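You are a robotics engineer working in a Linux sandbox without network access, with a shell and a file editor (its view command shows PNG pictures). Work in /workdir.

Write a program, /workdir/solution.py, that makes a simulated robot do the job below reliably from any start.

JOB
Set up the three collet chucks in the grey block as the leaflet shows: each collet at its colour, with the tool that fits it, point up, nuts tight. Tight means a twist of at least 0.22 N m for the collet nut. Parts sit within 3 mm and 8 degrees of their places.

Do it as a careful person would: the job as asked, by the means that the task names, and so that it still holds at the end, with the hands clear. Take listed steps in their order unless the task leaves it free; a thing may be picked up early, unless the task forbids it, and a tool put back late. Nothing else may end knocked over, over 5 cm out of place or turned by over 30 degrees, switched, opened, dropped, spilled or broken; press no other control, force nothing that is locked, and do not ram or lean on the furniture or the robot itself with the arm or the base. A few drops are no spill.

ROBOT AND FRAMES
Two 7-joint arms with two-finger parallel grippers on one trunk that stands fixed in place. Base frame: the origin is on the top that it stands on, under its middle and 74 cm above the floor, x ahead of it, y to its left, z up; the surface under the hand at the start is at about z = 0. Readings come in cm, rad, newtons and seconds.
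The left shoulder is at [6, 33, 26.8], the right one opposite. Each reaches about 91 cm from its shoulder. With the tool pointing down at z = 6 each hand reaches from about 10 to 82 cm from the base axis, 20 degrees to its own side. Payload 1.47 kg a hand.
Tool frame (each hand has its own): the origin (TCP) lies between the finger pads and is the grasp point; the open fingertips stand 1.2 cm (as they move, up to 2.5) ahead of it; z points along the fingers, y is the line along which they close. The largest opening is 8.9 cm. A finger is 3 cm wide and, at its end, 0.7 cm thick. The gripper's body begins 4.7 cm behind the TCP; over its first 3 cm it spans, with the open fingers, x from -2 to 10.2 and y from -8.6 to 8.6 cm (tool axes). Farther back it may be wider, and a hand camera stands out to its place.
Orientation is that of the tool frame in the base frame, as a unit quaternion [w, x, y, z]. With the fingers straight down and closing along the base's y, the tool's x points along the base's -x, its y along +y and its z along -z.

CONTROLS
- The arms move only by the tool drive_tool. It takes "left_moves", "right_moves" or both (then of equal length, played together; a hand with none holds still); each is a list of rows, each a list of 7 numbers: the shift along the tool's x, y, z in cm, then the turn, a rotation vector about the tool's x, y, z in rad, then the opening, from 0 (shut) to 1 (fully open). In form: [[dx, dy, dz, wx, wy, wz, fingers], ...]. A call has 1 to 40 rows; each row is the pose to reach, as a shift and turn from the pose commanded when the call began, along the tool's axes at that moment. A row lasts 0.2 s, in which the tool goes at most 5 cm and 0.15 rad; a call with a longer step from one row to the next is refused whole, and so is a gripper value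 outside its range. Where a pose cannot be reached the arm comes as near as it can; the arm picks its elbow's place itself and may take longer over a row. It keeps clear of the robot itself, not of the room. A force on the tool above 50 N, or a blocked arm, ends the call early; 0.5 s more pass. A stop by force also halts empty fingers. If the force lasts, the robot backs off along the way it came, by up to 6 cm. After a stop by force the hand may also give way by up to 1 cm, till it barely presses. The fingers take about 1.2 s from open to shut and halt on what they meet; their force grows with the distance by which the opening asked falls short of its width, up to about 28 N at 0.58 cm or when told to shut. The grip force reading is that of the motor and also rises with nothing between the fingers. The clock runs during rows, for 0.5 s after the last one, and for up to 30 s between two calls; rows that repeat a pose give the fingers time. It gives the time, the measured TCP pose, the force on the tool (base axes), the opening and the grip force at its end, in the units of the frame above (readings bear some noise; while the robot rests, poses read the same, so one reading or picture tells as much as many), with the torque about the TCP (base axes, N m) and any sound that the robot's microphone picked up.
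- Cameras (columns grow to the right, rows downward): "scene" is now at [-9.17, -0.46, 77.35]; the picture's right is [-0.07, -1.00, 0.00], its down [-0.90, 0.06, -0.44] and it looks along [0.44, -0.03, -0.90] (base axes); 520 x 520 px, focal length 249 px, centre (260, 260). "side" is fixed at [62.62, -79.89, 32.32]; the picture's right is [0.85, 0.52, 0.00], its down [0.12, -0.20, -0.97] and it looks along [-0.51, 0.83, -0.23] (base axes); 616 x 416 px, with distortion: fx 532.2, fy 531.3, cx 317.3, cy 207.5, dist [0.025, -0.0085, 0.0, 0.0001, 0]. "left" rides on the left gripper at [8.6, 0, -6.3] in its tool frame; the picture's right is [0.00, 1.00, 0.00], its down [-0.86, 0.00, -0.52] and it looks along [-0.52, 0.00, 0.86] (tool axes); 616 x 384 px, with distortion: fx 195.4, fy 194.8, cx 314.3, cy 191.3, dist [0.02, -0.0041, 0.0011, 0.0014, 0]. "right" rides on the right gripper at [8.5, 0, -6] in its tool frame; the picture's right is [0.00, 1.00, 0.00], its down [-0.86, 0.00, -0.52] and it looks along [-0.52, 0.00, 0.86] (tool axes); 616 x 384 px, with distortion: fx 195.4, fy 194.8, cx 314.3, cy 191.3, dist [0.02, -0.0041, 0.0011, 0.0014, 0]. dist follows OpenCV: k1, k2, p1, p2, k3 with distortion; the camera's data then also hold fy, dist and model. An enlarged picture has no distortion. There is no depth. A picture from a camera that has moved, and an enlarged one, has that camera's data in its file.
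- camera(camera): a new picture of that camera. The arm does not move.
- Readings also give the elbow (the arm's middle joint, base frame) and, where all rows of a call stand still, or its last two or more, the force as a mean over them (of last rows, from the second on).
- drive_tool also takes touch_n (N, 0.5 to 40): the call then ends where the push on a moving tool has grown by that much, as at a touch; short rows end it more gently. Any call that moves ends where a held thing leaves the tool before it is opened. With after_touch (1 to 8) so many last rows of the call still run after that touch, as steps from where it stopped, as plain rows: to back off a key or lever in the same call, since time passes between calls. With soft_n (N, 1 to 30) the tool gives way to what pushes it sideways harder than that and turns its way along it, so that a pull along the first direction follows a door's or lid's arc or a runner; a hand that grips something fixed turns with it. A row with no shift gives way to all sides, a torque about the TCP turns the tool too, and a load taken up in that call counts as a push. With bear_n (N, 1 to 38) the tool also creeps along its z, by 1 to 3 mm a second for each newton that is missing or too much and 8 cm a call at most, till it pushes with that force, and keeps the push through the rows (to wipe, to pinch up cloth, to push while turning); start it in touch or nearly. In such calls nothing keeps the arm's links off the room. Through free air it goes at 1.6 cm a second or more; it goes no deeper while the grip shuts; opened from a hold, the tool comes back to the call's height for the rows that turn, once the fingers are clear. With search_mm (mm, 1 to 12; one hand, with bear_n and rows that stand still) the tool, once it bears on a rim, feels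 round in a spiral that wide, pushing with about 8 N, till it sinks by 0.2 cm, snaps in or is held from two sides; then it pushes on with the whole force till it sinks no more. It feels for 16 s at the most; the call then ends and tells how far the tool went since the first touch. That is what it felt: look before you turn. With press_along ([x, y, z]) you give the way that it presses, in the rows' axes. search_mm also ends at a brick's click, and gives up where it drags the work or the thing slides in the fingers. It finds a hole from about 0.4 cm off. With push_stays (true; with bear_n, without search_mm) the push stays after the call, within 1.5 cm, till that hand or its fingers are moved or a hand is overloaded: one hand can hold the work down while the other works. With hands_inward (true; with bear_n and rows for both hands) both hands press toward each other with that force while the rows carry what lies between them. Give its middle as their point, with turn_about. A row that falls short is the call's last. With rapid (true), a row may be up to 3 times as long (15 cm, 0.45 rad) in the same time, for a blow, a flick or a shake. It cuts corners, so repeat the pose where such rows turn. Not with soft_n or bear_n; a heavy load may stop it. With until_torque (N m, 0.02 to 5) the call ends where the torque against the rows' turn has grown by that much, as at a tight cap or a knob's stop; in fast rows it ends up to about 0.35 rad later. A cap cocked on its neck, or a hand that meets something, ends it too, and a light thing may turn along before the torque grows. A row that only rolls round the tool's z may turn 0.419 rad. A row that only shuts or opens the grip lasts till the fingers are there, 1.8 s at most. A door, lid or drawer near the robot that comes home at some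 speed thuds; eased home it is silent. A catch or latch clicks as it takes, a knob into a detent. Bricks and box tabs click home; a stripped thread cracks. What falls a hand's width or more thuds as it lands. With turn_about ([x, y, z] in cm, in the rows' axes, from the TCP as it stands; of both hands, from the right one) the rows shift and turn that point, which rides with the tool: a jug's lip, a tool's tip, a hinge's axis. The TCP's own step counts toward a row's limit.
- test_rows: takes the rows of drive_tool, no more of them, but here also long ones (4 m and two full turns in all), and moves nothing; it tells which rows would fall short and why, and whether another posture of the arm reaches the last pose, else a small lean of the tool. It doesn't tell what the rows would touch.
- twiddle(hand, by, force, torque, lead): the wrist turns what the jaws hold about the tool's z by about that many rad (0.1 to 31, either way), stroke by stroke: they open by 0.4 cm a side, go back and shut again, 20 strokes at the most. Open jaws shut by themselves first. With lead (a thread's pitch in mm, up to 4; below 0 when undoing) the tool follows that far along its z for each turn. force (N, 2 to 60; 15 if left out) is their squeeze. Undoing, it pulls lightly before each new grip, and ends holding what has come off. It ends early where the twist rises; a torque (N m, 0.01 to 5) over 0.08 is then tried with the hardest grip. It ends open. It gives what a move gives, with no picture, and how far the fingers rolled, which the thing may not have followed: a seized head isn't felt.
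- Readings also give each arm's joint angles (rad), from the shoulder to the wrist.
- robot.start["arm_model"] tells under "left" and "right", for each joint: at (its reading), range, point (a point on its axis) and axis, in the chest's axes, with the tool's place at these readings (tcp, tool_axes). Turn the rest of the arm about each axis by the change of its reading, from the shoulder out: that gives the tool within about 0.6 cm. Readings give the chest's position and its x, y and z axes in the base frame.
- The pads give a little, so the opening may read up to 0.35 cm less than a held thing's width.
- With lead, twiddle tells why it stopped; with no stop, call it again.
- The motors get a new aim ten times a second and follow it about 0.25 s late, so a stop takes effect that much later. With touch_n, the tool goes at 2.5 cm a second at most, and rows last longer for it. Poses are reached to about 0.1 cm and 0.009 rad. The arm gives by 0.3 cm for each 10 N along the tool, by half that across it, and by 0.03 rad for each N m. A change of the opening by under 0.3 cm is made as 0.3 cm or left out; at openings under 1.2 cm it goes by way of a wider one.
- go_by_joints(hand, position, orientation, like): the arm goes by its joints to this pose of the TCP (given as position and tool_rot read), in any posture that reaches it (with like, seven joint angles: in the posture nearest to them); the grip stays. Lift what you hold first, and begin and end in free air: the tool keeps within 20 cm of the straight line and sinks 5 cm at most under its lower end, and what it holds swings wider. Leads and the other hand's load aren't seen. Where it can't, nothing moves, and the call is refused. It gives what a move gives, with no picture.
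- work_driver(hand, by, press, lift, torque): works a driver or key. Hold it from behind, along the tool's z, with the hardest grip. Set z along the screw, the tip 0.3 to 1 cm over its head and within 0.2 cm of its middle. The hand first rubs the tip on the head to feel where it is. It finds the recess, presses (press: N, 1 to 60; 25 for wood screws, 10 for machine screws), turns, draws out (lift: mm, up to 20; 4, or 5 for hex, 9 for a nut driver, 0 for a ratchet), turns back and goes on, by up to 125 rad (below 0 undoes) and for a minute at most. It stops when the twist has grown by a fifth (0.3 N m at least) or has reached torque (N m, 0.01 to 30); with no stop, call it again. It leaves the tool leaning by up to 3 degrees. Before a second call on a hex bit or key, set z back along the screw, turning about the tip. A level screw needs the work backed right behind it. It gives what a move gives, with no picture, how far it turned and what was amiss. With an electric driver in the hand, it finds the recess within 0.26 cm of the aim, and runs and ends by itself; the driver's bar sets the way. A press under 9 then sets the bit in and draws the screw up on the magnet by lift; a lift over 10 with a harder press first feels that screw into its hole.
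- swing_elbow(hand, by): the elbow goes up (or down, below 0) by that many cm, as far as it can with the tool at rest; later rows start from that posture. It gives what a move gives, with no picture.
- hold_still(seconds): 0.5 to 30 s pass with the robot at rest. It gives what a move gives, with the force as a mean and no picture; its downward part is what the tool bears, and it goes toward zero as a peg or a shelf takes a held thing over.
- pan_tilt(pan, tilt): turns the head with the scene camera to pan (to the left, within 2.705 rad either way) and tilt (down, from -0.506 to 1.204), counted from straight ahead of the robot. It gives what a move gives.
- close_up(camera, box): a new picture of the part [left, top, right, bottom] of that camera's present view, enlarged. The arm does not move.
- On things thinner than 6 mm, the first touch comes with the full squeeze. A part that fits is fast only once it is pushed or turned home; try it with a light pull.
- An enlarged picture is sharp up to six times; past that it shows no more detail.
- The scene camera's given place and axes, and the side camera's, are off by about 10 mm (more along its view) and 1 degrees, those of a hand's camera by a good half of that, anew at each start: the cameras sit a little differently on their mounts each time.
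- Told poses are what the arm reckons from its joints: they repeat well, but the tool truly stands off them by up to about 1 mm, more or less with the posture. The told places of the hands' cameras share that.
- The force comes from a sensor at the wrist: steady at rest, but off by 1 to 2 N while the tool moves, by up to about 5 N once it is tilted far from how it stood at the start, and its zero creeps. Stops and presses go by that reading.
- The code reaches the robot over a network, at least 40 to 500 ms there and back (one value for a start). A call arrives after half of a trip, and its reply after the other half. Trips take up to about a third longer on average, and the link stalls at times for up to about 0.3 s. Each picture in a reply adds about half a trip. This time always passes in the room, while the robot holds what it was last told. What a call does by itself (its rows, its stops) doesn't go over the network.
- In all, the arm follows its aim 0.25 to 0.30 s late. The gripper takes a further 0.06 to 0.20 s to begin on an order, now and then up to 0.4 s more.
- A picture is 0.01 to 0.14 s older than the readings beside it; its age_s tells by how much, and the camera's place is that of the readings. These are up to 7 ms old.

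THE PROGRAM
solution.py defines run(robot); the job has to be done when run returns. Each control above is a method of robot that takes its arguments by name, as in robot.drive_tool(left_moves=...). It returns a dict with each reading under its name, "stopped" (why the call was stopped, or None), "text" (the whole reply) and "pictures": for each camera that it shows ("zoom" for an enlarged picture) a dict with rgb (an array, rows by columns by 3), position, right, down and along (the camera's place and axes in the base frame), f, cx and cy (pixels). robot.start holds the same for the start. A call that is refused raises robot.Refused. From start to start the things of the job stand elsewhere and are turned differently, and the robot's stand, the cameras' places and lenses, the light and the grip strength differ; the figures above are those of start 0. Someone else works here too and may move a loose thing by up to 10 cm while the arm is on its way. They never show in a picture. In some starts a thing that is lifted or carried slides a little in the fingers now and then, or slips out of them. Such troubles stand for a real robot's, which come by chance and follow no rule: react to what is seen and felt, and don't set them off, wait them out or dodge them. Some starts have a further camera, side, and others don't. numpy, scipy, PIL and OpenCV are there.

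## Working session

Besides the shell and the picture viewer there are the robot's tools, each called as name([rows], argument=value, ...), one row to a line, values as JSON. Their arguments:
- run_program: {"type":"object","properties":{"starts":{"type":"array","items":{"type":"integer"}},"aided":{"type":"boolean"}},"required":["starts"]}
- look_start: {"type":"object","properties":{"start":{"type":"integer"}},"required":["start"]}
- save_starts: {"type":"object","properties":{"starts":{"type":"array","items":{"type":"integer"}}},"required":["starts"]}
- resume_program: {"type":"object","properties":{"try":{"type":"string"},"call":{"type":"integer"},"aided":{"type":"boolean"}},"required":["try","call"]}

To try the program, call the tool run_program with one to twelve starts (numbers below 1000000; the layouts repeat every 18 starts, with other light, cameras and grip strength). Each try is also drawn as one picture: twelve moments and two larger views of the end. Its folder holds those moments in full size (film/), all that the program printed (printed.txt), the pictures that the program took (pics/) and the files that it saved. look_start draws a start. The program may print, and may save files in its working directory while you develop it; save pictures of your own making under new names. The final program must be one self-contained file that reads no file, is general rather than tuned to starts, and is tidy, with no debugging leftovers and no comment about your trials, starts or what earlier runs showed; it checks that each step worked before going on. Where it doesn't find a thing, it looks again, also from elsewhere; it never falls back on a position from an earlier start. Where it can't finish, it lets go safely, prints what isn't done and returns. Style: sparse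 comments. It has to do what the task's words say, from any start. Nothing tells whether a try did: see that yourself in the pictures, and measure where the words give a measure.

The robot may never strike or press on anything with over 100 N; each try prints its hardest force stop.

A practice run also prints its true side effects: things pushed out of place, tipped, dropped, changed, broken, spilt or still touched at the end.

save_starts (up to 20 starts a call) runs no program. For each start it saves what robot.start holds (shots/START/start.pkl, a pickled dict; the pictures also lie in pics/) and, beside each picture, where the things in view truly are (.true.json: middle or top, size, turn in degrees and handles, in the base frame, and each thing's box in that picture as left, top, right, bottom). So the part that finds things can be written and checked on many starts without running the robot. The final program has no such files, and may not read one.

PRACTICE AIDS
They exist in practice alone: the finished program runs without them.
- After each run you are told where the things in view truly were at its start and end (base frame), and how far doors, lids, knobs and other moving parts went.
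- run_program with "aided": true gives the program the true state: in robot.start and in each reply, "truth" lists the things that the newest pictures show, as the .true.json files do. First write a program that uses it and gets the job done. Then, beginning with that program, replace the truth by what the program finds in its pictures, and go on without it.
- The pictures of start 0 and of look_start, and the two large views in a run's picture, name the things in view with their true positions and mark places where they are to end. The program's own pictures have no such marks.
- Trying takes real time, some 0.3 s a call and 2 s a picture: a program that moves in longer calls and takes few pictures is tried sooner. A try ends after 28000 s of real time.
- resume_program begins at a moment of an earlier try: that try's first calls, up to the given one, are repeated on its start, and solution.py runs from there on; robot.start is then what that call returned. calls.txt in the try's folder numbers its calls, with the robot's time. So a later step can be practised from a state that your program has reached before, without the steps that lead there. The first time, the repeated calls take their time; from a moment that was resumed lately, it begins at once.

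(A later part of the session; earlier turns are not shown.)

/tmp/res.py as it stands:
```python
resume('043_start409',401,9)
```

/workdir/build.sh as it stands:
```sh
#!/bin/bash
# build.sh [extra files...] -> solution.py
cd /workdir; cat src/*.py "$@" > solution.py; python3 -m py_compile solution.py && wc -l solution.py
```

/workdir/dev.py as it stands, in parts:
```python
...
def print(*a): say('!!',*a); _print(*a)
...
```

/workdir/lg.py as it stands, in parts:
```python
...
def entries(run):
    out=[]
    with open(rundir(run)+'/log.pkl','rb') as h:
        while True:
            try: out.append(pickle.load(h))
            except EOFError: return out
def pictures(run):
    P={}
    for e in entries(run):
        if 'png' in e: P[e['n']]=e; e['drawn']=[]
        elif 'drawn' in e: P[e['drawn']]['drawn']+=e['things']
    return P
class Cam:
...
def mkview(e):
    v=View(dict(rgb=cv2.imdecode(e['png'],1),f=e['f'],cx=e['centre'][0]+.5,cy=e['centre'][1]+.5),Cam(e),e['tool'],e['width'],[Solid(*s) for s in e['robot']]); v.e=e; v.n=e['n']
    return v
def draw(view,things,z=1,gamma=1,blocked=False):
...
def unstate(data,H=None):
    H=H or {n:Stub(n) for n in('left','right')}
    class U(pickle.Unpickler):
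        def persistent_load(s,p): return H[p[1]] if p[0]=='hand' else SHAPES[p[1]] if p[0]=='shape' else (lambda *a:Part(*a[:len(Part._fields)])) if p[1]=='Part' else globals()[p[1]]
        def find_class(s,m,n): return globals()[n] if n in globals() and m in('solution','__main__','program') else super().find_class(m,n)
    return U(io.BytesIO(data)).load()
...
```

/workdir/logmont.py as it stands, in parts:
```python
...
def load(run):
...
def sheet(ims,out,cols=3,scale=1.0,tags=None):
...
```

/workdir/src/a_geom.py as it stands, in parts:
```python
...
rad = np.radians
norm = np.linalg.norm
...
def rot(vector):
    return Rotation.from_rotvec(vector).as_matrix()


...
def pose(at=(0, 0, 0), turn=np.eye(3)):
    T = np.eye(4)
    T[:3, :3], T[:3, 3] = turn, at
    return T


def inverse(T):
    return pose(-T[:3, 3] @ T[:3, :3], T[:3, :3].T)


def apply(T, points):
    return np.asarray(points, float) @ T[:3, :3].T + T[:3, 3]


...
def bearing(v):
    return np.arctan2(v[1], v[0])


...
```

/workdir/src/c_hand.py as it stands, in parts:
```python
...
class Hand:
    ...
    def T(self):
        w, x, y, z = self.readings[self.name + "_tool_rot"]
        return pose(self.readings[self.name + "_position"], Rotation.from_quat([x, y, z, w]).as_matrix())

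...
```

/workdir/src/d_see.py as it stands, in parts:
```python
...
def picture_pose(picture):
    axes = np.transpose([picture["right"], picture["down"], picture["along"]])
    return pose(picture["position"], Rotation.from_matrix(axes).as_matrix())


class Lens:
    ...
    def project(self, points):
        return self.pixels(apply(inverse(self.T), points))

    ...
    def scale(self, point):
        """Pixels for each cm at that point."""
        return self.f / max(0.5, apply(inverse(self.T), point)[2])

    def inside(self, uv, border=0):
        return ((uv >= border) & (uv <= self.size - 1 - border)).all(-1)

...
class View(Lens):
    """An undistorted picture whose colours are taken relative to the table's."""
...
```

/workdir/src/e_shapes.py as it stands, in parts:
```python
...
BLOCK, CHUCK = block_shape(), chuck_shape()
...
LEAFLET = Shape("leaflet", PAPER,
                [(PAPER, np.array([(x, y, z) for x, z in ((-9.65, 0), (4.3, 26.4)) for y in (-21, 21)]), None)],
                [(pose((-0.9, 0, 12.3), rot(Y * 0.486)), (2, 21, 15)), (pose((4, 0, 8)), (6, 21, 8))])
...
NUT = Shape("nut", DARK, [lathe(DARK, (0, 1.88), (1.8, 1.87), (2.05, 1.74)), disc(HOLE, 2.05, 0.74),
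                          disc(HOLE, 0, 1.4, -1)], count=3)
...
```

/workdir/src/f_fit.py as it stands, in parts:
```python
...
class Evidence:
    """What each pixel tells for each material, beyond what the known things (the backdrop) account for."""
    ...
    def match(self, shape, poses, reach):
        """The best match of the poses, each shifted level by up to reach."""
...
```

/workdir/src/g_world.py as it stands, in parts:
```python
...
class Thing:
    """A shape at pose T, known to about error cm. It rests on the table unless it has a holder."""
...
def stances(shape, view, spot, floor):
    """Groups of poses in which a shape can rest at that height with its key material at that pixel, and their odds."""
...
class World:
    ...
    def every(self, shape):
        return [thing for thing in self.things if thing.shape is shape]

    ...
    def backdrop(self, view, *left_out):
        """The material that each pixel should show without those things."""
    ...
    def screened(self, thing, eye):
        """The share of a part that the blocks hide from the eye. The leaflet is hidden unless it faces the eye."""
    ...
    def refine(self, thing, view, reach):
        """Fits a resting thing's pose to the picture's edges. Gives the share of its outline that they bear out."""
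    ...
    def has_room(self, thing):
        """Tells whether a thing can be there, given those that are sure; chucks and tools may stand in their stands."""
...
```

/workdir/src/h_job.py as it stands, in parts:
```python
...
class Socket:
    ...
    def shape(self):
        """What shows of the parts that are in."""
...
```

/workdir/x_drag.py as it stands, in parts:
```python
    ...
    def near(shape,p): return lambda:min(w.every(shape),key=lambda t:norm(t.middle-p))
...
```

View /workdir/v/a.png

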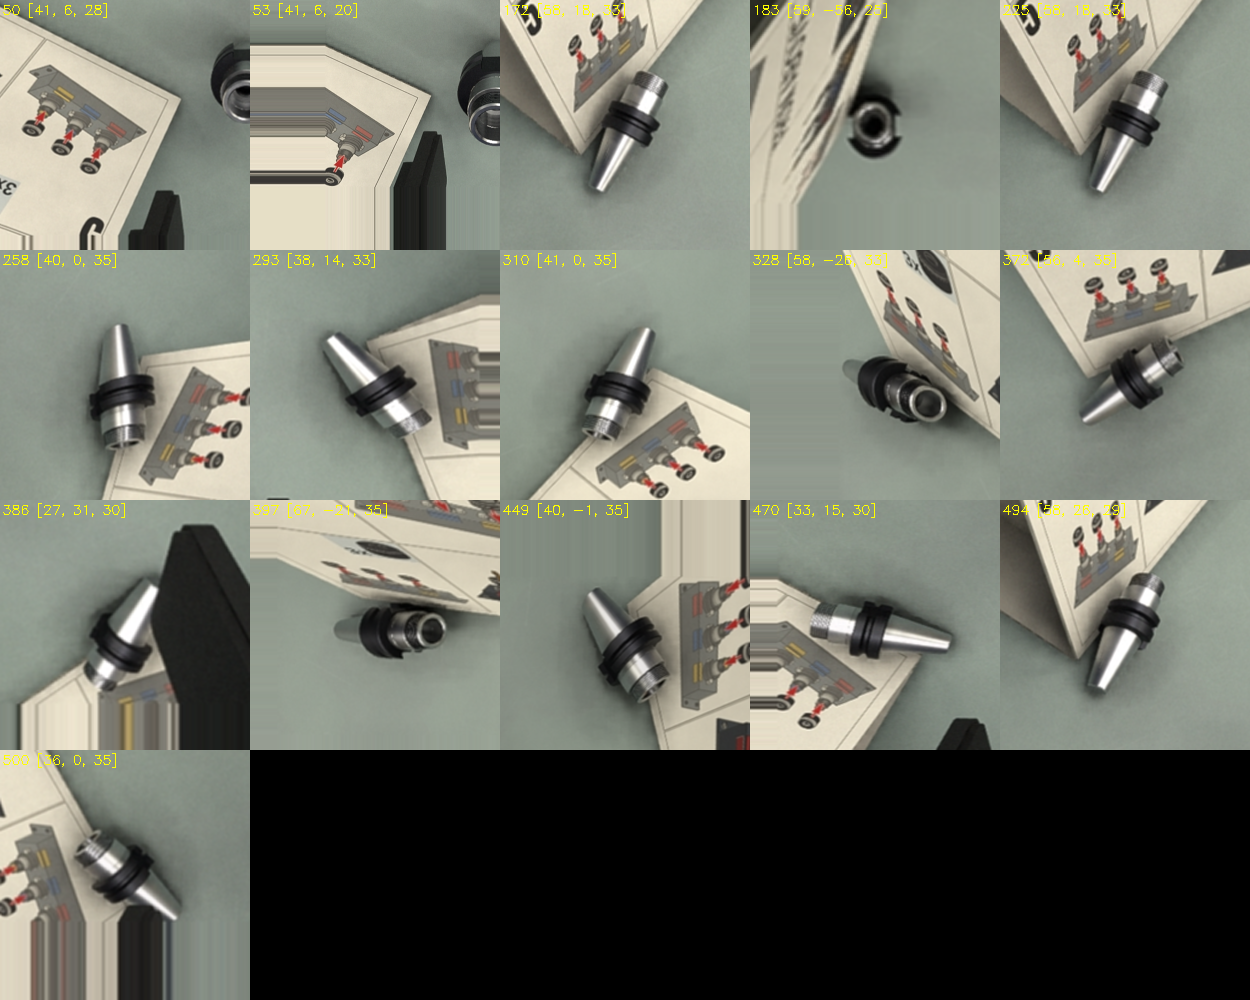

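```bash
cd /workdir; cat res.sh; cat dev.py | head -120; cat runs/049_start304/pics/258_zoom.json; sed -n 1,60p nb5.py
```

```text
#!/bin/bash
# res.sh RUN CALL FILLS
echo "resume('$1',$2,$3)" > /tmp/res.py; ./build.sh dev.py /tmp/res.py


# ======== development harness
import pickle, time, sys, os, traceback
np.set_printoptions(precision=2,suppress=True,linewidth=170)
SHAPES={s.name:s for s in [BLOCK,LEAFLET,CARRIER,RACK,CHUCK,NUT]+COLLETS+TOOLS}
class Dev: truth=None; calls=0; pics=0; job=None; t0=time.time(); robot=None
def say(*a):
    with open('say.txt','a') as f: _print(f'[{Dev.calls} p{Dev.pics-1} {time.time()-Dev.t0:.0f}s]',*a,file=f)
_print=print
def print(*a): say('!!',*a); _print(*a)
def dump(**e):
    with open('log.pkl','ab') as f: pickle.dump(e,f)
class Counted:
    def __init__(s,r): s.r=r; s.start=r.start; s.Refused=r.Refused
    def __getattr__(s,n):
        f=getattr(s.r,n)
        def g(**a):
            Dev.calls+=1
            try: r=f(**a)
            except s.Refused as e: say('REFUSED',n,np.round(a.get('position',0),1),e); raise
            if n=='test_rows' and 'every row is in reach' not in r['text']: say('TEST',r['text'][r['text'].find('(row'):][:150].replace('\n',' '))
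            if r.get('stopped') and 'as much as was asked' not in r['stopped']: say('STOPPED',n,r['stopped'][:200],r['left_width'],r['right_width'])
            if 'search_mm' in a: say('SEARCH',r['left_position'],r['right_position'],[l for l in r['text'].split('\n') if not l.startswith(('left','right','chest','head','t:'))],r['stopped'])
            if n=='twiddle': say('twiddle',r[a['hand']+'_position'],r[a['hand']+'_joint angles'][6],r['text'].split('head pan')[-1][20:].replace('\n',' '))
            if r.get('truth'): Dev.truth=r['truth']
            snd=[l for l in r.get('text','').split('\n') if 'sound' in l or 'heard' in l]
            if snd: say(snd)
            return r
        return g
def shp(s): return s.name if s.name in SHAPES and SHAPES[s.name] is s else (s.name,s.key,s.pieces)
_take=Camera.take
def take(self,points):
    v=_take(self,points); h=self.hand; v.n=Dev.pics; Dev.pics+=1
    dump(tag=f'{sys._getframe(1).f_code.co_name} {h.name}',png=cv2.imencode('.png',v.rgb.astype('u1'))[1],f=v.f,centre=v.centre,T=v.T,tool=v.tool,width=v.width,n=v.n,tint=self.tint,
         robot=[(s.T,s.half,s.slack) for s in h.arm()+h.other.body()+POLE],state=state(Dev.job),calls=Dev.calls,truth=Dev.truth)
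    return v
Camera.take=take
def wrapf(owner,name,report):
    f=getattr(owner,name) if owner else globals()[name]
    def g(*a,**k):
        r=f(*a,**k); report(r,*a,**k); return r
    setattr(owner,name,g) if owner else globals().__setitem__(name,g)
def fitrep(r,view,shape,starts,frame,*a,**k):
    T,s=r; D=inverse(frame)@T@inverse(starts[0])@frame
    if sys._getframe(2).f_code.co_name!='sight': say(' fit',shape.name,'sup %.2f'%s,'foot',T[:3,3],'d',(T[:3,3]-starts[0][:3,3])@frame[:3,:3],'deg',np.degrees(rotvec(D[:3,:3])).round(1))
    dump(drawn=view.n,things=[(shp(shape),T)])
wrapf(None,'fit_pose',fitrep)
def obsrep(r,w,view,*a,**k):
    say('observe eye',view.T[:3,3].round(),'missing',[s.name for s in w.due if w.missing(s)]); dump(drawn=view.n,things=[(shp(t.shape),t.T) for t in w.things])
wrapf(World,'observe',obsrep)
def refrep(r,w,thing,view,reach):
    if sys._getframe(2).f_code.co_name!='explain': say(' refine',thing.shape.name,'sup %.2f'%r,thing.T[:3,3],vs(thing.shape,thing.T)); dump(drawn=view.n,things=[(shp(thing.shape),thing.T)])
wrapf(World,'refine',refrep)
wrapf(None,'mount_from_fingers',lambda r,*a:say('mount',r[0][:3,3],'%.2f'%r[1]))
def gorep(r,h,routes,*a,**k):
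    c=sys._getframe(2).f_code.co_name
    if c!='park' or not r: say('go',c,h.name,'FAILED' if not r else f'{r.poses[-1][:3,3].round(1)} yaw {np.degrees(bearing(-r.poses[-1][:3,0])):.0f} pitch {np.degrees(np.arcsin(r.poses[-1][2,0])):.0f} cost {r.cost:.1f}')
wrapf(Hand,'go',gorep)
def feelrep(r,h,*a,**k):
    if not r or h.held: say(' feel',r,'tcp',h.T[:3,3],'foot',h.held and h.held.T[:3,3],'F',h.readings[h.name+'_ft_force'],'w',h.width)
wrapf(Hand,'feel',feelrep)
TRUE={'collet chuck':CHUCK,'collet nut':NUT,**{s.name:s for s in COLLETS+TOOLS}}
def vs(shape,T,R=np.eye(3)):
    m=apply(T,shape.middle); c=[t for t in Dev.truth or [] if TRUE.get(t['name']) is shape]
    if not c: return ''
    t=min(c,key=lambda t:norm(t['centre']-m)); return f"true-est {(t['centre']-m)@R} tilt {t['tilt']}/{np.degrees(angle_between(T[:3,2],Z)):.1f}"+(f" yaw {wrap(rad(t['yaw']+90)-bearing(T[:,0]),np.pi)*57.3:.1f}" if shape is CHUCK else '')
_mg=Job.measure_grip
def mg(j,view):
    h=j.hand; R=h.T[:3,:3]; a=vs(h.held.shape,h.held.T,R); _mg(j,view); say(' GRIP prior',a,'| post',vs(h.held.shape,h.held.T,R))
Job.measure_grip=mg
_fp=fit_pose
def sightrep(r,j,socket,part,view,felt): say(' SIGHT',felt,part.shape.name,'sup %.2f'%r[1],'dz %.2f'%(r[0][2,3]-part.seat),vs(part.shape,r[0]))
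wrapf(Job,'sight',sightrep)
import io
def state(job):
    class P(pickle.Pickler):
        def persistent_id(s,o):
            if isinstance(o,Hand): return 'hand',o.name
            if isinstance(o,Shape) and SHAPES.get(o.name) is o: return 'shape',o.name
            if isinstance(o,type) and o.__name__ in('Thing','Shape','World','Socket','Part'): return 'class',o.__name__
        def reducer_override(s,o):
            if type(o) is Part: return Part,tuple(o)
            if type(o) in(Thing,Shape,World,Socket): return object.__new__,(type(o),),o.__dict__
            return NotImplemented
    b=io.BytesIO(); P(b).dump(({k:v for k,v in job.__dict__.items() if k not in('stands','slants')},{h.name:(h.aim,h.opening,(h.held,h.grip,h.grasp),h.camera.mount,h.camera.tint,h.camera.calibrated) for h in job.hands})); return b.getvalue()
def restore(job,data):
    H={h.name:h for h in job.hands}
    class U(pickle.Unpickler):
        def persistent_load(s,p): return H[p[1]] if p[0]=='hand' else SHAPES[p[1]] if p[0]=='shape' else globals()[p[1]]
    d,hs=U(io.BytesIO(data)).load()
    if d['bare'].shape!=job.bare.shape: d['bare']=np.pad(d['bare'],((2,2),(7,7))); d['world'].last_seen=d['last_seen']
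    for s in d['sockets']: s.__dict__.setdefault('vain_searches',0)
    d.setdefault('tried_grips',[]); job.__dict__.update(d)
    for n,h in H.items(): h.aim,h.opening,(h.held,h.grip,h.grasp),h.camera.mount,h.camera.tint,h.camera.calibrated=hs[n]
def checkpoint(name):
    f=getattr(Job,name)
    def g(job,socket,*a,**k):
        say('=====',name,socket.name,socket.filled); dump(checkpoint=Dev.calls,state=state(job)); return f(job,socket,*a,**k)
    setattr(Job,name,g)
checkpoint('fill'); checkpoint('tighten')
_init=Job.__init__
def init(job,robot):
    Dev.job=job; _init(job,robot)
    if RESUME:
        with open(RESUME[0],'rb') as f:
            while (e:=pickle.load(f)).get('checkpoint',e.get('calls'))!=RESUME[1]: pass
        restore(job,e['state']); Dev.calls=RESUME[1]
Job.__init__=init
RESUME=None
SABOTAGE=[]   # (socket name, stage): the part is dropped on the way, once
_insert=Job.insert
def insert(job,socket):
    key=socket.name,socket.filled
    if key in SABOTAGE:
        SABOTAGE.remove(key); h=job.hand; rng=np.random.default_rng(Dev.calls)
        to=job.seat_pose(socket,0)[:3,3]-h.aim[:3,3]; to[2]=0
        routes=[Route(rng.uniform(),[shifted(turned(h.aim,h.aim[:3,1]*rng.uniform(-.15,.15),h.aim[:3,3]),to*f+rng.normal(0,2,3)*(1,1,0)+Z*rng.uniform(1,6))],h.width) for f in [rng.uniform(.1,.9)]*12]
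        h.go(routes,job.airspace()); say('SABOTAGE drop',h.held.shape.name,h.held.middle)
        h.robot.drive_tool(**{h.name+'_moves':[[0]*6+[min(1,h.width/OPENING+.2)]]*3}); h.set_gap(0)
{"position": [40.01, -0.33, 35.17], "right": [1.0, -0.0028, -0.0006], "down": [-0.0027, -0.9594, 0.2819], "along": [-0.0013, -0.2819, -0.9594], "f": 313.0, "cx": 304.2, "cy": 303.6, "age_s": 0.021}from lg import *
import collections
C=collections.defaultdict(list)
for d in sorted(glob.glob('/workdir/runs/0[34]*_start*')):
    run=d.split('/')[-1].replace('start','')
    try: P=pictures(run)
    except Exception as e: continue
    for n,e in P.items():
        if not e.get('truth') or not e['tag'].startswith(('insert','free_hand')): continue
        Ts=[T for s,T in e['drawn'] if s=='nut']
        if not Ts: continue
        T=Ts[0]; m=apply(T,NUT.middle)
        c=[t for t in e['truth'] if t['name']=='collet nut' and norm(t['centre']-m)<1.5]
        if not c or 45<c[0]['tilt']<135: continue
        view=v=mkview(e)
        halves = [(m, np.maximum(corners, (0, -99, -99)), n) for m, corners, n in fingers_shape(v.width).pieces]
        hidden = cv2.dilate(Shape("fingers", DARK, halves, [None]).paint(v.linkage().astype(np.uint8), v, v.tool, 1), np.ones((7, 7))) > 0
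        eye = apply(inverse(T), view.T[:3, 3])
        level = NUT.length * (eye[2] > NUT.length / 2)
        uv = view.project(apply(T, [circle(level, radius) for radius in np.linspace(1.0, 1.6, 7)])).astype(np.float32)
        seen, scale = (view.inside(uv) & ~lookup(hidden | view.blocked, uv)).all(0), view.scale(T[:3, 3])
        light = cv2.GaussianBlur(view.tones.mean(2), (0, 0), max(0.8, 0.04 * scale))
        contrast = np.median(np.ptp(np.log(cv2.remap(light, uv, None, cv2.INTER_LINEAR) + 0.01), axis=0)[seen])
        C[c[0]['tilt']<45].append((contrast,seen.mean(),abs(unit(eye - level * Z)[2]),scale))
        if c[0]['tilt']>45 and (contrast<.7 or seen.mean()<.35 or C[False][-1][2]<.25): print(run,n,np.array(C[False][-1]))
for k in C: print(k,len(C[k]),np.percentile(C[k],[0,5,50,95,100],axis=0))
```

```bash
cd /workdir; cat fake.py | head -150; cat t8.py
```

```text
# kinematic stand-in for planning tests:  python3 fake.py LAYOUTS
import sys,json
import lg; from lg import *
def truth(n):
    T={}
    for f in glob.glob(f'/workdir/shots/{n%18}/pics/*.true.json'):
        for t in json.load(open(f))['things']: T[t['name'],tuple(np.round(t['centre']))]=t
    return list(T.values())
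def true_things(n,rng):
    out=[]
    for t in truth(n):
        sh=BY.get(t['name'],BLOCK); R=rot(Z*rad(t['yaw']+(90 if sh in(CARRIER,RACK,LEAFLET,CHUCK) else 0)))
        if t['tilt']>45: R=rot(Z*rad(LYING.get((n,round(t['centre'][0])),t['yaw'])))@rot(Y*rad(t['tilt']))@rot(Z*rng.uniform(0,0.001))
        T=pose(np.array(t['centre'])-R@Z*sh.length/2,R)
        if t['tilt']>45: T=sh.settled(T)
        if sh is LEAFLET: T[2,3]=0
        out.append(Thing(sh,T,0.3))
    return out
LYING={(0, 21): 130, (4, 29): 2, (4, 26): -46, (6, 15): 61, (7, 19): 144, (10, 23): -175, (11, 18): -176, (11, 37): 17, (14, 50): 31, (16, 26): 111}
BLOCKS={0:(27,-5),1:(27,5),2:(27,-20),3:(22,-30),4:(27,-25),5:(27,5),6:(22,-20),7:(22,-10),8:(27,-15),9:(27,-15),10:(27,5),11:(27,-15),12:(27,-15),13:(27,-5),14:(27,-10),15:(27,-5),16:(27,-10),17:(27,-15)}
class Refused(Exception): pass
class Fake:
    Refused=Refused
    def __init__(s,n):
        s.start=pickle.load(open(f'/workdir/shots/{n}/start.pkl','rb')); s.t=0; s.calls=0; s.job=None
        chest=pose(s.start["chest position"], np.transpose(s.start["chest axes"]))
        s.ch={h:Chain(s.start['arm_model'][h],chest) for h in('left','right')}
        s.q={h:np.array(s.start[h+'_joint angles']) for h in s.ch}; s.w={h:8.88 for h in s.ch}; s.grab=3; s.start.update(s.read())
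    def T(s,h): return s.ch[h].tools(s.q[h][None])[0]
    def read(s,stopped=None):
        r=dict(stopped=stopped,text=''); s.calls+=1
        for h in s.ch:
            T=s.T(h); x,y,z,w=Rotation.from_matrix(T[:3,:3]).as_quat()
            r.update({h+'_position':T[:3,3],h+'_tool_rot':[w,x,y,z],h+'_joint angles':s.q[h],h+'_width':s.w[h],h+'_ft_force':[0,0,0],h+'_torque':[0,0,0]})
        return r
    def play(s,a):
        h='left' if 'left_moves' in a else 'right'; rows=np.array(a[h+'_moves']); T0=s.T(h); q=s.q[h][None]; ok=True; last=T0
        for r in rows:
            T=T0@pose(r[:3],rot(r[3:6]))
            for U in between(last,T,3,.15): q,m=s.ch[h].solve(q,U[None],4)
            ok&=m[0]<.3; last=T
        return h,q[0],ok,rows
    def drive_tool(s,**a):
        h,q,ok,rows=s.play(a); s.q[h]=q; s.t+=.2*len(rows)+.8
        P=[pose()]+[pose(r[:3],rot(r[3:6])) for r in rows]
        for A,B in zip(P,P[1:]):
            D=inverse(A)@B; assert norm(D[:3,3])<=5 and norm(rotvec(D[:3,:3]))<=.15,D
        if not ok: say('   fell short')
        s.w[h]=rows[-1,6]*8.88 or s.grab
        return s.read()
    def test_rows(s,**a): return dict(text='every row is in reach' if s.play(a)[2] else 'short')
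    def go_by_joints(s,hand,position,orientation,like):
        w,x,y,z=orientation; q,m=s.ch[hand].solve(np.array([like]),pose(position,Rotation.from_quat([x,y,z,w]).as_matrix())[None],10)
        s.t+=3; s.q[hand]=q[0]; return s.read()
    def hold_still(s,seconds): s.t+=seconds; return s.read()
    def twiddle(s,**a): s.t+=80; return s.read('torque asked for')
LOG=[]
def say(*a): LOG.append(' '.join(map(str,a))); VERBOSE and print(*a)
VERBOSE=False
lg.print=lambda *a:say('!!',*a)
Camera.take=lambda s,p:View.__new__(View)
View.T=np.eye(4)
World.observe=lambda s,v:None
World.refine=lambda s,*a:1.0
Job.locate=lambda *a:None
lg.spun_to_slots=lambda v,T:T
Job.measure_grip=lambda *a:1.0
Job.examine=lambda j,s,p,f=0:j.seat_pose(s,p.seat)
Camera.calibrate=lambda s,p:setattr(s,'calibrated',True)
Job.employ=lambda j,h,p:j.use(h)
_pick=Job.pick
def pick(j,s,*a): say('== pick',s.name,s.part.shape.name); return _pick(j,s,*a)
Job.pick=pick
_go=Hand.go
def go(h,routes,*a,**k):
    t=time.time(); r=_go(h,routes,*a,**k); c=sys._getframe(1).f_code.co_name
    if r and isinstance(r.tag,Hold): h.robot.grab=r.tag.width
    if c!='park' or not r: say(('go' if r and r.cost<4 else '!! go'),c,h.name,f'FAILED {len(routes)}' if not r else f'{r.poses[-1][:3,3].round(1)} yaw {np.degrees(bearing(-r.poses[-1][:3,0])):.0f} pitch {np.degrees(np.arcsin(r.poses[-1][2,0])):.0f} cost {r.cost:.1f} J6 {h.q[5]:.1f}',f'{time.time()-t:.1f}s')
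    return r
Hand.go=go
def make(n,seed=0):
    r=Fake(n); j=Job(r); j.world.things=true_things(n,np.random.default_rng(seed))
    run=f'024_{n}' if n<9 else f'025_{n}'; W=unstate([e for e in entries(run) if 'checkpoint' in e][-1]['state'])[0]['world']
    j.world.things+=[t for t in W.things if t.shape is not BLOCK and j.world.missing(t.shape) and all(norm((t.middle-u.middle)[:2])>2 for u in j.world.every(t.shape))]
    if not j.world.every(BLOCK): j.world.things.append(Thing(BLOCK,pose((*BLOCKS[n],0))))
    for t in j.world.things:
        if t.shape in TOOLS: t.holder=j.world.every(RACK)[0]
    j.bare[:]=1
    j.search=lambda done,*a:done()
    return r,j
if __name__=='__main__':
    VERBOSE='v' in sys.argv
    for n in np.ravel(eval(sys.argv[1])).tolist():
        LOG.clear(); t=time.time(); r,j=make(n)
        try: j.do()
        except Trouble as e: say('!! STOP',e)
        print('layout',n,f'{time.time()-t:.0f}s calls {r.calls} sim {r.t:.0f}s undone {len(j.undone())}')
        if not VERBOSE:
            out=[f'{p} | {l}' for k,l in enumerate(LOG) if '!!' in l for p in [[x for x in LOG[:k] if '==' in x][-1]]]
            print('\n'.join(list(dict.fromkeys(re.sub(r' [\d.]+s$','',o) for o in out))[:8]))
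# a marginal pick under perturbation: python3 t8.py LAYOUT STAGE K SEEDS
from fake import *
import fake
World.forget=lambda j,t:None
def case(n,stage,k,seed):
    r,j=make(n); rng=np.random.default_rng(seed)
    for t in j.world.things:
        if not t.holder: t.T=shifted(t.T,rng.normal(0,0.1,3)*(1,1,0))
    for s in j.sockets:
        for st in range(stage+(j.sockets.index(s)<k)):
            t=j.world.every(s.part.shape)[0]; t.holder=s; t.T=j.seat_pose(s,s.part.seat); j.world.expect_in_rack(t.shape,False); j.confirm(s,True)
    for u in j.world.things:
        if u.shape is not LEAFLET: u.error=rng.uniform(.12,.3)
    LOG.clear(); t0=time.time(); j.fill(j.sockets[k]); print('SEED',seed,'filled',j.sockets[k].filled>stage,round(time.time()-t0)); print('\n'.join('   '+l for l in LOG if '==' not in l)[:1500])
n,stage,k=map(int,sys.argv[1:4])
for seed in eval(sys.argv[4]): case(n,stage,k,seed)
```

```bash
cd /workdir; cat lg.py | head -60
```

```text
# offline access to dev logs:  python3 lg.py RUN "[pictures]" cols scale
import glob,sys,time,pickle,io,re
_src=''.join(open(f).read() for f in sorted(glob.glob('/workdir/src/*.py')))
exec(compile(_src,'/workdir/solution.py','exec'))
from logmont import sheet
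np.set_printoptions(precision=2,suppress=True,linewidth=170)
SHAPES={s.name:s for s in [BLOCK,LEAFLET,CARRIER,RACK,CHUCK,NUT]+COLLETS+TOOLS}
BY={'collet chuck':CHUCK,'collet nut':NUT,'chuck carrier block':CARRIER,'drill block':RACK,'collet chuck leaflet':LEAFLET,**{s.name:s for s in COLLETS+TOOLS}}
def rundir(run): return sorted(glob.glob(f'/workdir/runs/{run}*' if '_' not in run else f'/workdir/runs/{run.replace("_","_start")}'))[0]
def entries(run):
    out=[]
    with open(rundir(run)+'/log.pkl','rb') as h:
        while True:
            try: out.append(pickle.load(h))
            except EOFError: return out
def pictures(run):
    P={}
    for e in entries(run):
        if 'png' in e: P[e['n']]=e; e['drawn']=[]
        elif 'drawn' in e: P[e['drawn']]['drawn']+=e['things']
    return P
class Cam:
    def __init__(s,e): s.tint=e['tint']; s.mount=inverse(e['tool'])@e['T']; s.calibrated=True
def mkview(e):
    v=View(dict(rgb=cv2.imdecode(e['png'],1),f=e['f'],cx=e['centre'][0]+.5,cy=e['centre'][1]+.5),Cam(e),e['tool'],e['width'],[Solid(*s) for s in e['robot']]); v.e=e; v.n=e['n']
    return v
def draw(view,things,z=1,gamma=1,blocked=False):
    im=cv2.resize((255*(view.rgb/255)**gamma).astype('u1'),None,fx=z,fy=z,interpolation=cv2.INTER_CUBIC)
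    if blocked and z==1: im[view.blocked]=im[view.blocked]*(1,.8,.8)
    for s,T in things:
        s=SHAPES[s] if isinstance(s,str) else Shape(*s,bulk=[None]) if isinstance(s,tuple) else s; seen=inverse(view.T)@T
        if apply(seen,s.middle)[2]<3: continue
        pts,n,a,b=Edges.sample(view,s,seen,None)
        for u in view.pixels(apply(seen,pts[a!=b]))[::2]:
            if abs(u).max()<5000: cv2.circle(im,tuple(np.round(((u+.5)*z-.5)*16).astype(int).tolist()),8,(0,255,0),-1,cv2.LINE_AA,4)
    return im
class Stub:
    def __init__(s,n): s.name=n
def unstate(data,H=None):
    H=H or {n:Stub(n) for n in('left','right')}
    class U(pickle.Unpickler):
        def persistent_load(s,p): return H[p[1]] if p[0]=='hand' else SHAPES[p[1]] if p[0]=='shape' else (lambda *a:Part(*a[:len(Part._fields)])) if p[1]=='Part' else globals()[p[1]]
        def find_class(s,m,n): return globals()[n] if n in globals() and m in('solution','__main__','program') else super().find_class(m,n)
    return U(io.BytesIO(data)).load()
def show(items,cols=3,z=1,gamma=1,blocked=False):
    ims=[];tags=[];cache={}
    for run,n in items:
        P=cache.setdefault(run,None) or pictures(run); cache[run]=P
        if n in P: e=P[n]; ims.append(draw(mkview(e),e['drawn'],z,gamma,blocked)); tags.append(f"{run} p{n} {e['tag']}")
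    sheet(ims,'/workdir/v/a.png',cols,1,tags)
if __name__=='__main__':
    a=sys.argv[1:]; items=[]
    while a and ':' in a[0]: r,ns=a.pop(0).split(':'); items+=[(r,n) for n in np.ravel(eval(ns)).tolist()]
    show(items,**eval('dict('+','.join(a)+')'))
```

```bash
cd /workdir; ./build.sh dev.py
```

```text
2310 solution.py
```

run_program(starts=[304], aided=true)

```text
start 304: the program ran to its end; ended at 999 s after 306 calls; force stops 0; side effects: none; picture: runs/050_start304/film.png
truly, at the start (base frame, cm): collet chuck middle [43.6, 29.4, 4.8], turned 59.0 degrees; red collet middle [30.3, -33.4, 1.7], turned 109.0 degrees; gold drill middle [47.5, -28.1, 4.9], turned -69.0 degrees; collet chuck middle [48.3, 10.4, 4.8], turned -148.0 degrees; blue collet middle [15.1, -39.0, 1.7], turned 124.0 degrees; silver reamer middle [49.2, -32.6, 4.9], turned -69.0 degrees; collet chuck middle [26.2, 6.9, 2.3], turned -158.0 degrees; yellow collet middle [15.5, -25.9, 1.7], turned 138.0 degrees; black tap middle [45.8, -23.6, 4.9], turned -69.0 degrees; collet nut middle [17.4, -17.5, 1.0], turned -142.0 degrees; collet nut middle [30.8, -28.2, 1.0], turned -73.0 degrees; collet nut middle [35.6, -47.2, 1.0], turned -2.0 degrees; collet chuck leaflet middle [64.0, -13.5, 13.3], turned -90.0 degrees; drill block middle [47.5, -28.1, 1.5], turned -69.0 degrees; chuck carrier block middle [30.5, 19.3, 2.7], turned -90.0 degrees
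truly, at the end (base frame, cm): collet chuck middle [27.0, -10.0, 5.4], turned 88.0 degrees; red collet middle [27.0, -2.5, 9.5], turned 104.0 degrees; gold drill middle [27.0, -2.5, 11.0], turned -17.0 degrees; collet chuck middle [27.0, -2.5, 5.4], turned -92.0 degrees; blue collet middle [27.0, -10.0, 9.5], turned 141.0 degrees; silver reamer middle [26.9, -10.0, 11.0], turned -10.0 degrees; collet chuck middle [27.0, -17.5, 5.4], turned -92.0 degrees; yellow collet middle [27.0, -17.4, 9.5], turned 140.0 degrees; black tap middle [27.0, -17.4, 11.0], turned -31.0 degrees; collet nut middle [27.0, -2.5, 10.6], turned -140.0 degrees; collet nut middle [27.0, -10.0, 10.6], turned 31.0 degrees; collet nut middle [27.0, -17.4, 10.6], turned 32.0 degrees
yellow: the chuck has to be taken anew for the yellow place
red: the red collet slipped out of the fingers
All three chucks are set up.
```

```bash
cd /workdir
cat > u1.py <<'EOF'
from lg import *
import json
E=[e for e in entries('050_304') if 'png' in e]
W0=unstate([e for e in entries('050_304') if 'checkpoint' in e][0]['state'])[0]['world']
for t in W0.things: print(t.shape.name,t.T[:3,3],np.degrees(bearing(t.T[:,0])).round(),round(t.error,2))
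e0=E[8]
def view(k):
    f=f'runs/049_start304/pics/{k:03d}_zoom'; j=json.load(open(f+'.json')); j['rgb']=cv2.imread(f+'.png')[...,::-1]
    c=Cam(e0); T=picture_pose(j)
    return View(j,c,T@inverse(c.mount),8.88,[])
if __name__=='__main__':
  for k in (172,225,258,293,310,372,449,470,494):
    v=view(k); W=World(); W.things=[Thing(t.shape,t.T,t.error) for t in W0.things if t.shape in(BLOCK,LEAFLET)]
    for s in W.due: W.due[s]=1 if s in (BLOCK,LEAFLET,CHUCK) else 0
    W.fallen={CHUCK}
    ev=Evidence(v,W.backdrop(v)); P=np.array([58.5,5.2,2.2]); uv=v.project(P)
    spots=ev.spots(NUT,13,.07); near=[s for s in spots if norm(s-uv)<4*v.scale(P)]
    print(k,'spots',len(spots),'near',len(near))
    for s in near[:1]:
        for odds,poses in stances(CHUCK,v,s,0):
            m=ev.match(CHUCK,poses,3); t=Thing(CHUCK,m.T); sup=W.refine(t,v,.6)
            print('   ',np.round(m[2:],2),'sup %.2f'%sup,t.middle,W.has_room(t))
EOF
python3 u1.py
```

```text
grey block [ 26.87 -10.06  -0.  ] 0.0 0.32
chuck carrier [30.35 19.1  -0.  ] -0.0 0.46
drill block [ 47.3  -28.03   0.  ] 21.0 0.48
nut [ 17.28 -17.64   0.  ] 0.0 0.36
nut [ 35.53 -47.35   0.  ] 0.0 0.61
nut [ 30.68 -28.32   0.  ] 0.0 0.41
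chuck [27.75  2.34  2.25] 27.0 0.37
chuck [43.33 29.17  0.  ] 66.0 0.63
red collet [ 30.15 -33.55   0.  ] 0.0 0.44
blue collet [ 14.95 -39.18   0.  ] 0.0 0.51
yellow collet [ 15.37 -26.01   0.  ] 0.0 0.4
leaflet [ 63.42 -12.85  -0.  ] -5.0 0.39
gold drill [ 47.3  -28.03   0.5 ] 21.0 0.48
silver reamer [ 48.99 -32.52   0.5 ] 21.0 0.48
black tap [ 45.61 -23.54   0.5 ] 21.0 0.48
chuck [48.36 10.42  0.  ] 123.0 0.41
172 spots 4 near 1
    [3.61 0.42 0.34 0.03 0.21] sup 0.37 [59.95  6.15  3.11] False
    [3.46 0.43 0.3  0.05 0.24] sup 0.37 [60.44  6.76  2.3 ] False
    [0.82 0.1  0.73 0.1  0.27] sup 0.32 [61.64  7.87  4.8 ] False
225 spots 4 near 1
    [3.45 0.41 0.34 0.03 0.21] sup 0.36 [59.99  6.19  3.18] False
    [3.2  0.41 0.23 0.03 0.24] sup 0.39 [60.61  6.    2.29] False
    [0.85 0.11 0.69 0.08 0.26] sup 0.26 [61.64  7.79  4.8 ] False
258 spots 10 near 0
293 spots 6 near 0
310 spots 13 near 0
372 spots 1 near 0
449 spots 9 near 0
470 spots 3 near 0
494 spots 5 near 1
    [3.81 0.39 0.59 0.02 0.36] sup 0.30 [59.53  5.55  2.22] False
    [5.74 0.37 0.99 0.03 0.58] sup 0.35 [64.53  7.07  2.24] False
    [4.99 0.37 0.92 0.03 0.45] sup 0.35 [61.69  8.81  4.8 ] True
```

```bash
cd /workdir; cat > u2.py <<'EOF'
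from lg import *
import json
runs=sys.argv[1].split(',')
R=[]
for run in runs:
    n=int(run.split('_')[1])%18
    tr=[t for f in glob.glob(f'shots/{n}/pics/*.true.json') for t in json.load(open(f))['things'] if 'leaflet' in t['name']]
    P=pictures(run)
    tr=tr or [t for e in P.values() for t in e.get('truth') or [] if 'leaflet' in t['name']]
    T0=pose((*tr[0]['centre'][:2],0),rot(Z*rad(tr[0]['yaw']+90))); foot=np.array([(-9.65,y,0) for y in(-21,21)])
    err=lambda T:apply(inverse(T0)@T,foot)[:,0]+9.65
    out=[]; mine=None
    for k,e in P.items():
        if not e['tag'].startswith(('look','pick')): continue
        W=unstate(e['state'])[0]['world']; L=W.every(LEAFLET)
        if not L: continue
        v=mkview(e); L=L[0]
        share=v.inside(v.project(apply(L.T,np.linspace(*foot,20)))).mean()
        if share<.4: continue
        a=err(L.T); s=W.refine(L,v,3); out.append(f'p{k} in{share:.1f} scr{W.screened(L,v.T[:3,3]):.0f} {a.round(1)}->{err(L.T).round(1)} {s:.2f}')
    print(run,' | '.join(out[:4]))
EOF
python3 u2.py 050_304,048_436,048_437,048_438,048_439,048_440,048_441,048_442,048_443,048_444,048_445,048_446,048_453
```

```text
050_304 p11 in0.5 scr0 [-2.3  1.2]->[0.  0.3] 0.85 | p22 in0.9 scr0 [-2.3  1.2]->[0.1 0.4] 0.42 | p23 in0.7 scr0 [-2.3  1.2]->[0.3 0.5] 0.42 | p41 in0.9 scr0 [-2.3  1.2]->[-0.1  0.1] 0.65
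048_436 p7 in0.8 scr1 [0.1 0.3]->[0.  0.1] 0.64 | p9 in0.6 scr1 [0.1 0.3]->[-0.4 -0.1] 0.67 | p25 in0.6 scr1 [0.1 0.3]->[7.5 1. ] 0.95 | p49 in0.8 scr0 [0.1 0.3]->[0.3 0.5] 0.97
048_437 p16 in0.6 scr0 [ 1.6 -0.4]->[-0.3  0.1] 0.20 | p17 in0.5 scr0 [ 1.6 -0.4]->[-0.1  0.2] 0.30 | p36 in0.7 scr0 [ 1.6 -0.4]->[-0.3  0.7] 0.97 | p37 in0.5 scr0 [ 1.6 -0.4]->[-0.1  0.4] 0.10
048_438 p5 in0.5 scr0 [0.5 0.3]->[0.2 0.2] 1.00 | p13 in1.0 scr0 [0.5 0.3]->[0.3 0.1] 0.92 | p14 in0.6 scr0 [0.5 0.3]->[0.4 0.3] 0.90 | p17 in0.8 scr0 [0.5 0.3]->[0.2 0.1] 1.00
048_439 p15 in0.8 scr0 [ 2.  -0.7]->[0.8 0.5] 1.00 | p40 in0.4 scr1 [ 2.  -0.7]->[-0.3  3.1] 0.86 | p48 in0.4 scr0 [ 2.  -0.7]->[0. 2.] 0.89
048_440 p25 in0.6 scr0 [ 2.3 -0.9]->[ 1.7 -0.4] 0.05 | p37 in0.8 scr0 [ 2.3 -0.9]->[0.3 0. ] 0.25 | p42 in0.7 scr0 [ 2.3 -0.9]->[ 0.3 -0.4] 0.97 | p43 in0.5 scr0 [ 2.3 -0.9]->[ 0.3 -0.1] 0.10
048_441 p15 in0.9 scr0 [0.1 0.1]->[0.5 0.6] 1.00 | p19 in0.5 scr0 [0.1 0.1]->[0.1 0.3] 0.25 | p29 in0.4 scr0 [0.1 0.1]->[0.6 0.8] 0.35 | p42 in0.6 scr0 [0.1 0.1]->[-0.1  1.3] 0.96
048_442 p9 in0.5 scr0 [0.2 0.1]->[-0.3 -0.1] 0.96 | p10 in1.0 scr1 [0.2 0.1]->[ 1.8 -0.1] 0.35 | p12 in0.9 scr0 [0.2 0.1]->[0.1 0.1] 0.30 | p36 in0.8 scr0 [0.2 0.1]->[0.3 0.1] 1.00
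048_443 p5 in0.6 scr0 [-0.1  0.2]->[0.2 0.6] 1.00 | p7 in0.9 scr1 [-0.1  0.2]->[-0.2  0.1] 0.62 | p13 in0.9 scr1 [-0.1  0.2]->[-1.3  3. ] 0.48 | p15 in0.8 scr0 [-0.1  0.2]->[-0.1  0.2] 0.00
048_444 p35 in0.8 scr0 [1.3 1.4]->[0.1 0.2] 0.55 | p36 in0.4 scr0 [1.3 1.4]->[0.1 0.2] 0.20 | p39 in0.6 scr0 [1.3 1.4]->[0.  0.3] 1.00 | p40 in0.4 scr0 [1.3 1.4]->[0.  0.8] 0.80
048_445 p6 in0.7 scr0 [-0.3  0.8]->[0.1 0.3] 1.00 | p7 in0.5 scr0 [-0.3  0.8]->[0.3 0.5] 0.85 | p29 in0.6 scr0 [-0.3  0.8]->[0.1 0.2] 1.00 | p38 in0.7 scr0 [-0.3  0.8]->[0.1 0.1] 1.00
048_446 p14 in0.8 scr1 [ 1.5 -0.4]->[-0.2  0.1] 0.25 | p38 in0.7 scr0 [ 1.5 -0.4]->[0.1 0.2] 0.10 | p42 in0.5 scr0 [ 1.5 -0.4]->[-0.   0.4] 1.00 | p46 in0.5 scr0 [ 1.5 -0.4]->[-0.1 -0. ] 1.00
048_453 p7 in0.5 scr0 [0.3 0.3]->[0.2 0.3] 0.25 | p32 in0.8 scr0 [0.3 0.3]->[1.2 1. ] 0.94 | p36 in0.7 scr0 [0.3 0.3]->[0.2 0.2] 1.00 | p37 in0.5 scr0 [0.3 0.3]->[0.2 0.3] 0.10
```

```bash
cd /workdir; cat > u3.py <<'EOF'
from u1 import *
ims=[];tags=[]
for k in (172,258,293,372,449,470):
    v=view(k); W=World(); W.things=[Thing(t.shape,t.T,t.error) for t in W0.things if t.shape in(BLOCK,LEAFLET)]
    L=W.every(LEAFLET)[0]; T=L.T; s=W.refine(L,v,6); print(k,L.T[:3,3],np.degrees(bearing(L.T[:,0])).round(),round(s,2))
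    ims.append(draw(v,[(LEAFLET,T),(LEAFLET,L.T)])); tags.append(str(k))
sheet(ims,'/workdir/v/a.png',3,1,tags)
EOF
python3 u3.py | tail -6
```

```text
172 [ 66.58 -11.82  -0.  ] -2.0 0.27
258 [ 67.95 -15.06  -0.  ] -7.0 0.91
293 [ 67.71 -14.44  -0.  ] -6.0 0.63
372 [ 66.69 -14.08  -0.  ] -9.0 0.15
449 [ 66.6  -19.41  -0.  ] -8.0 0.55
470 [ 68.16 -13.54  -0.  ] -9.0 0.81
```

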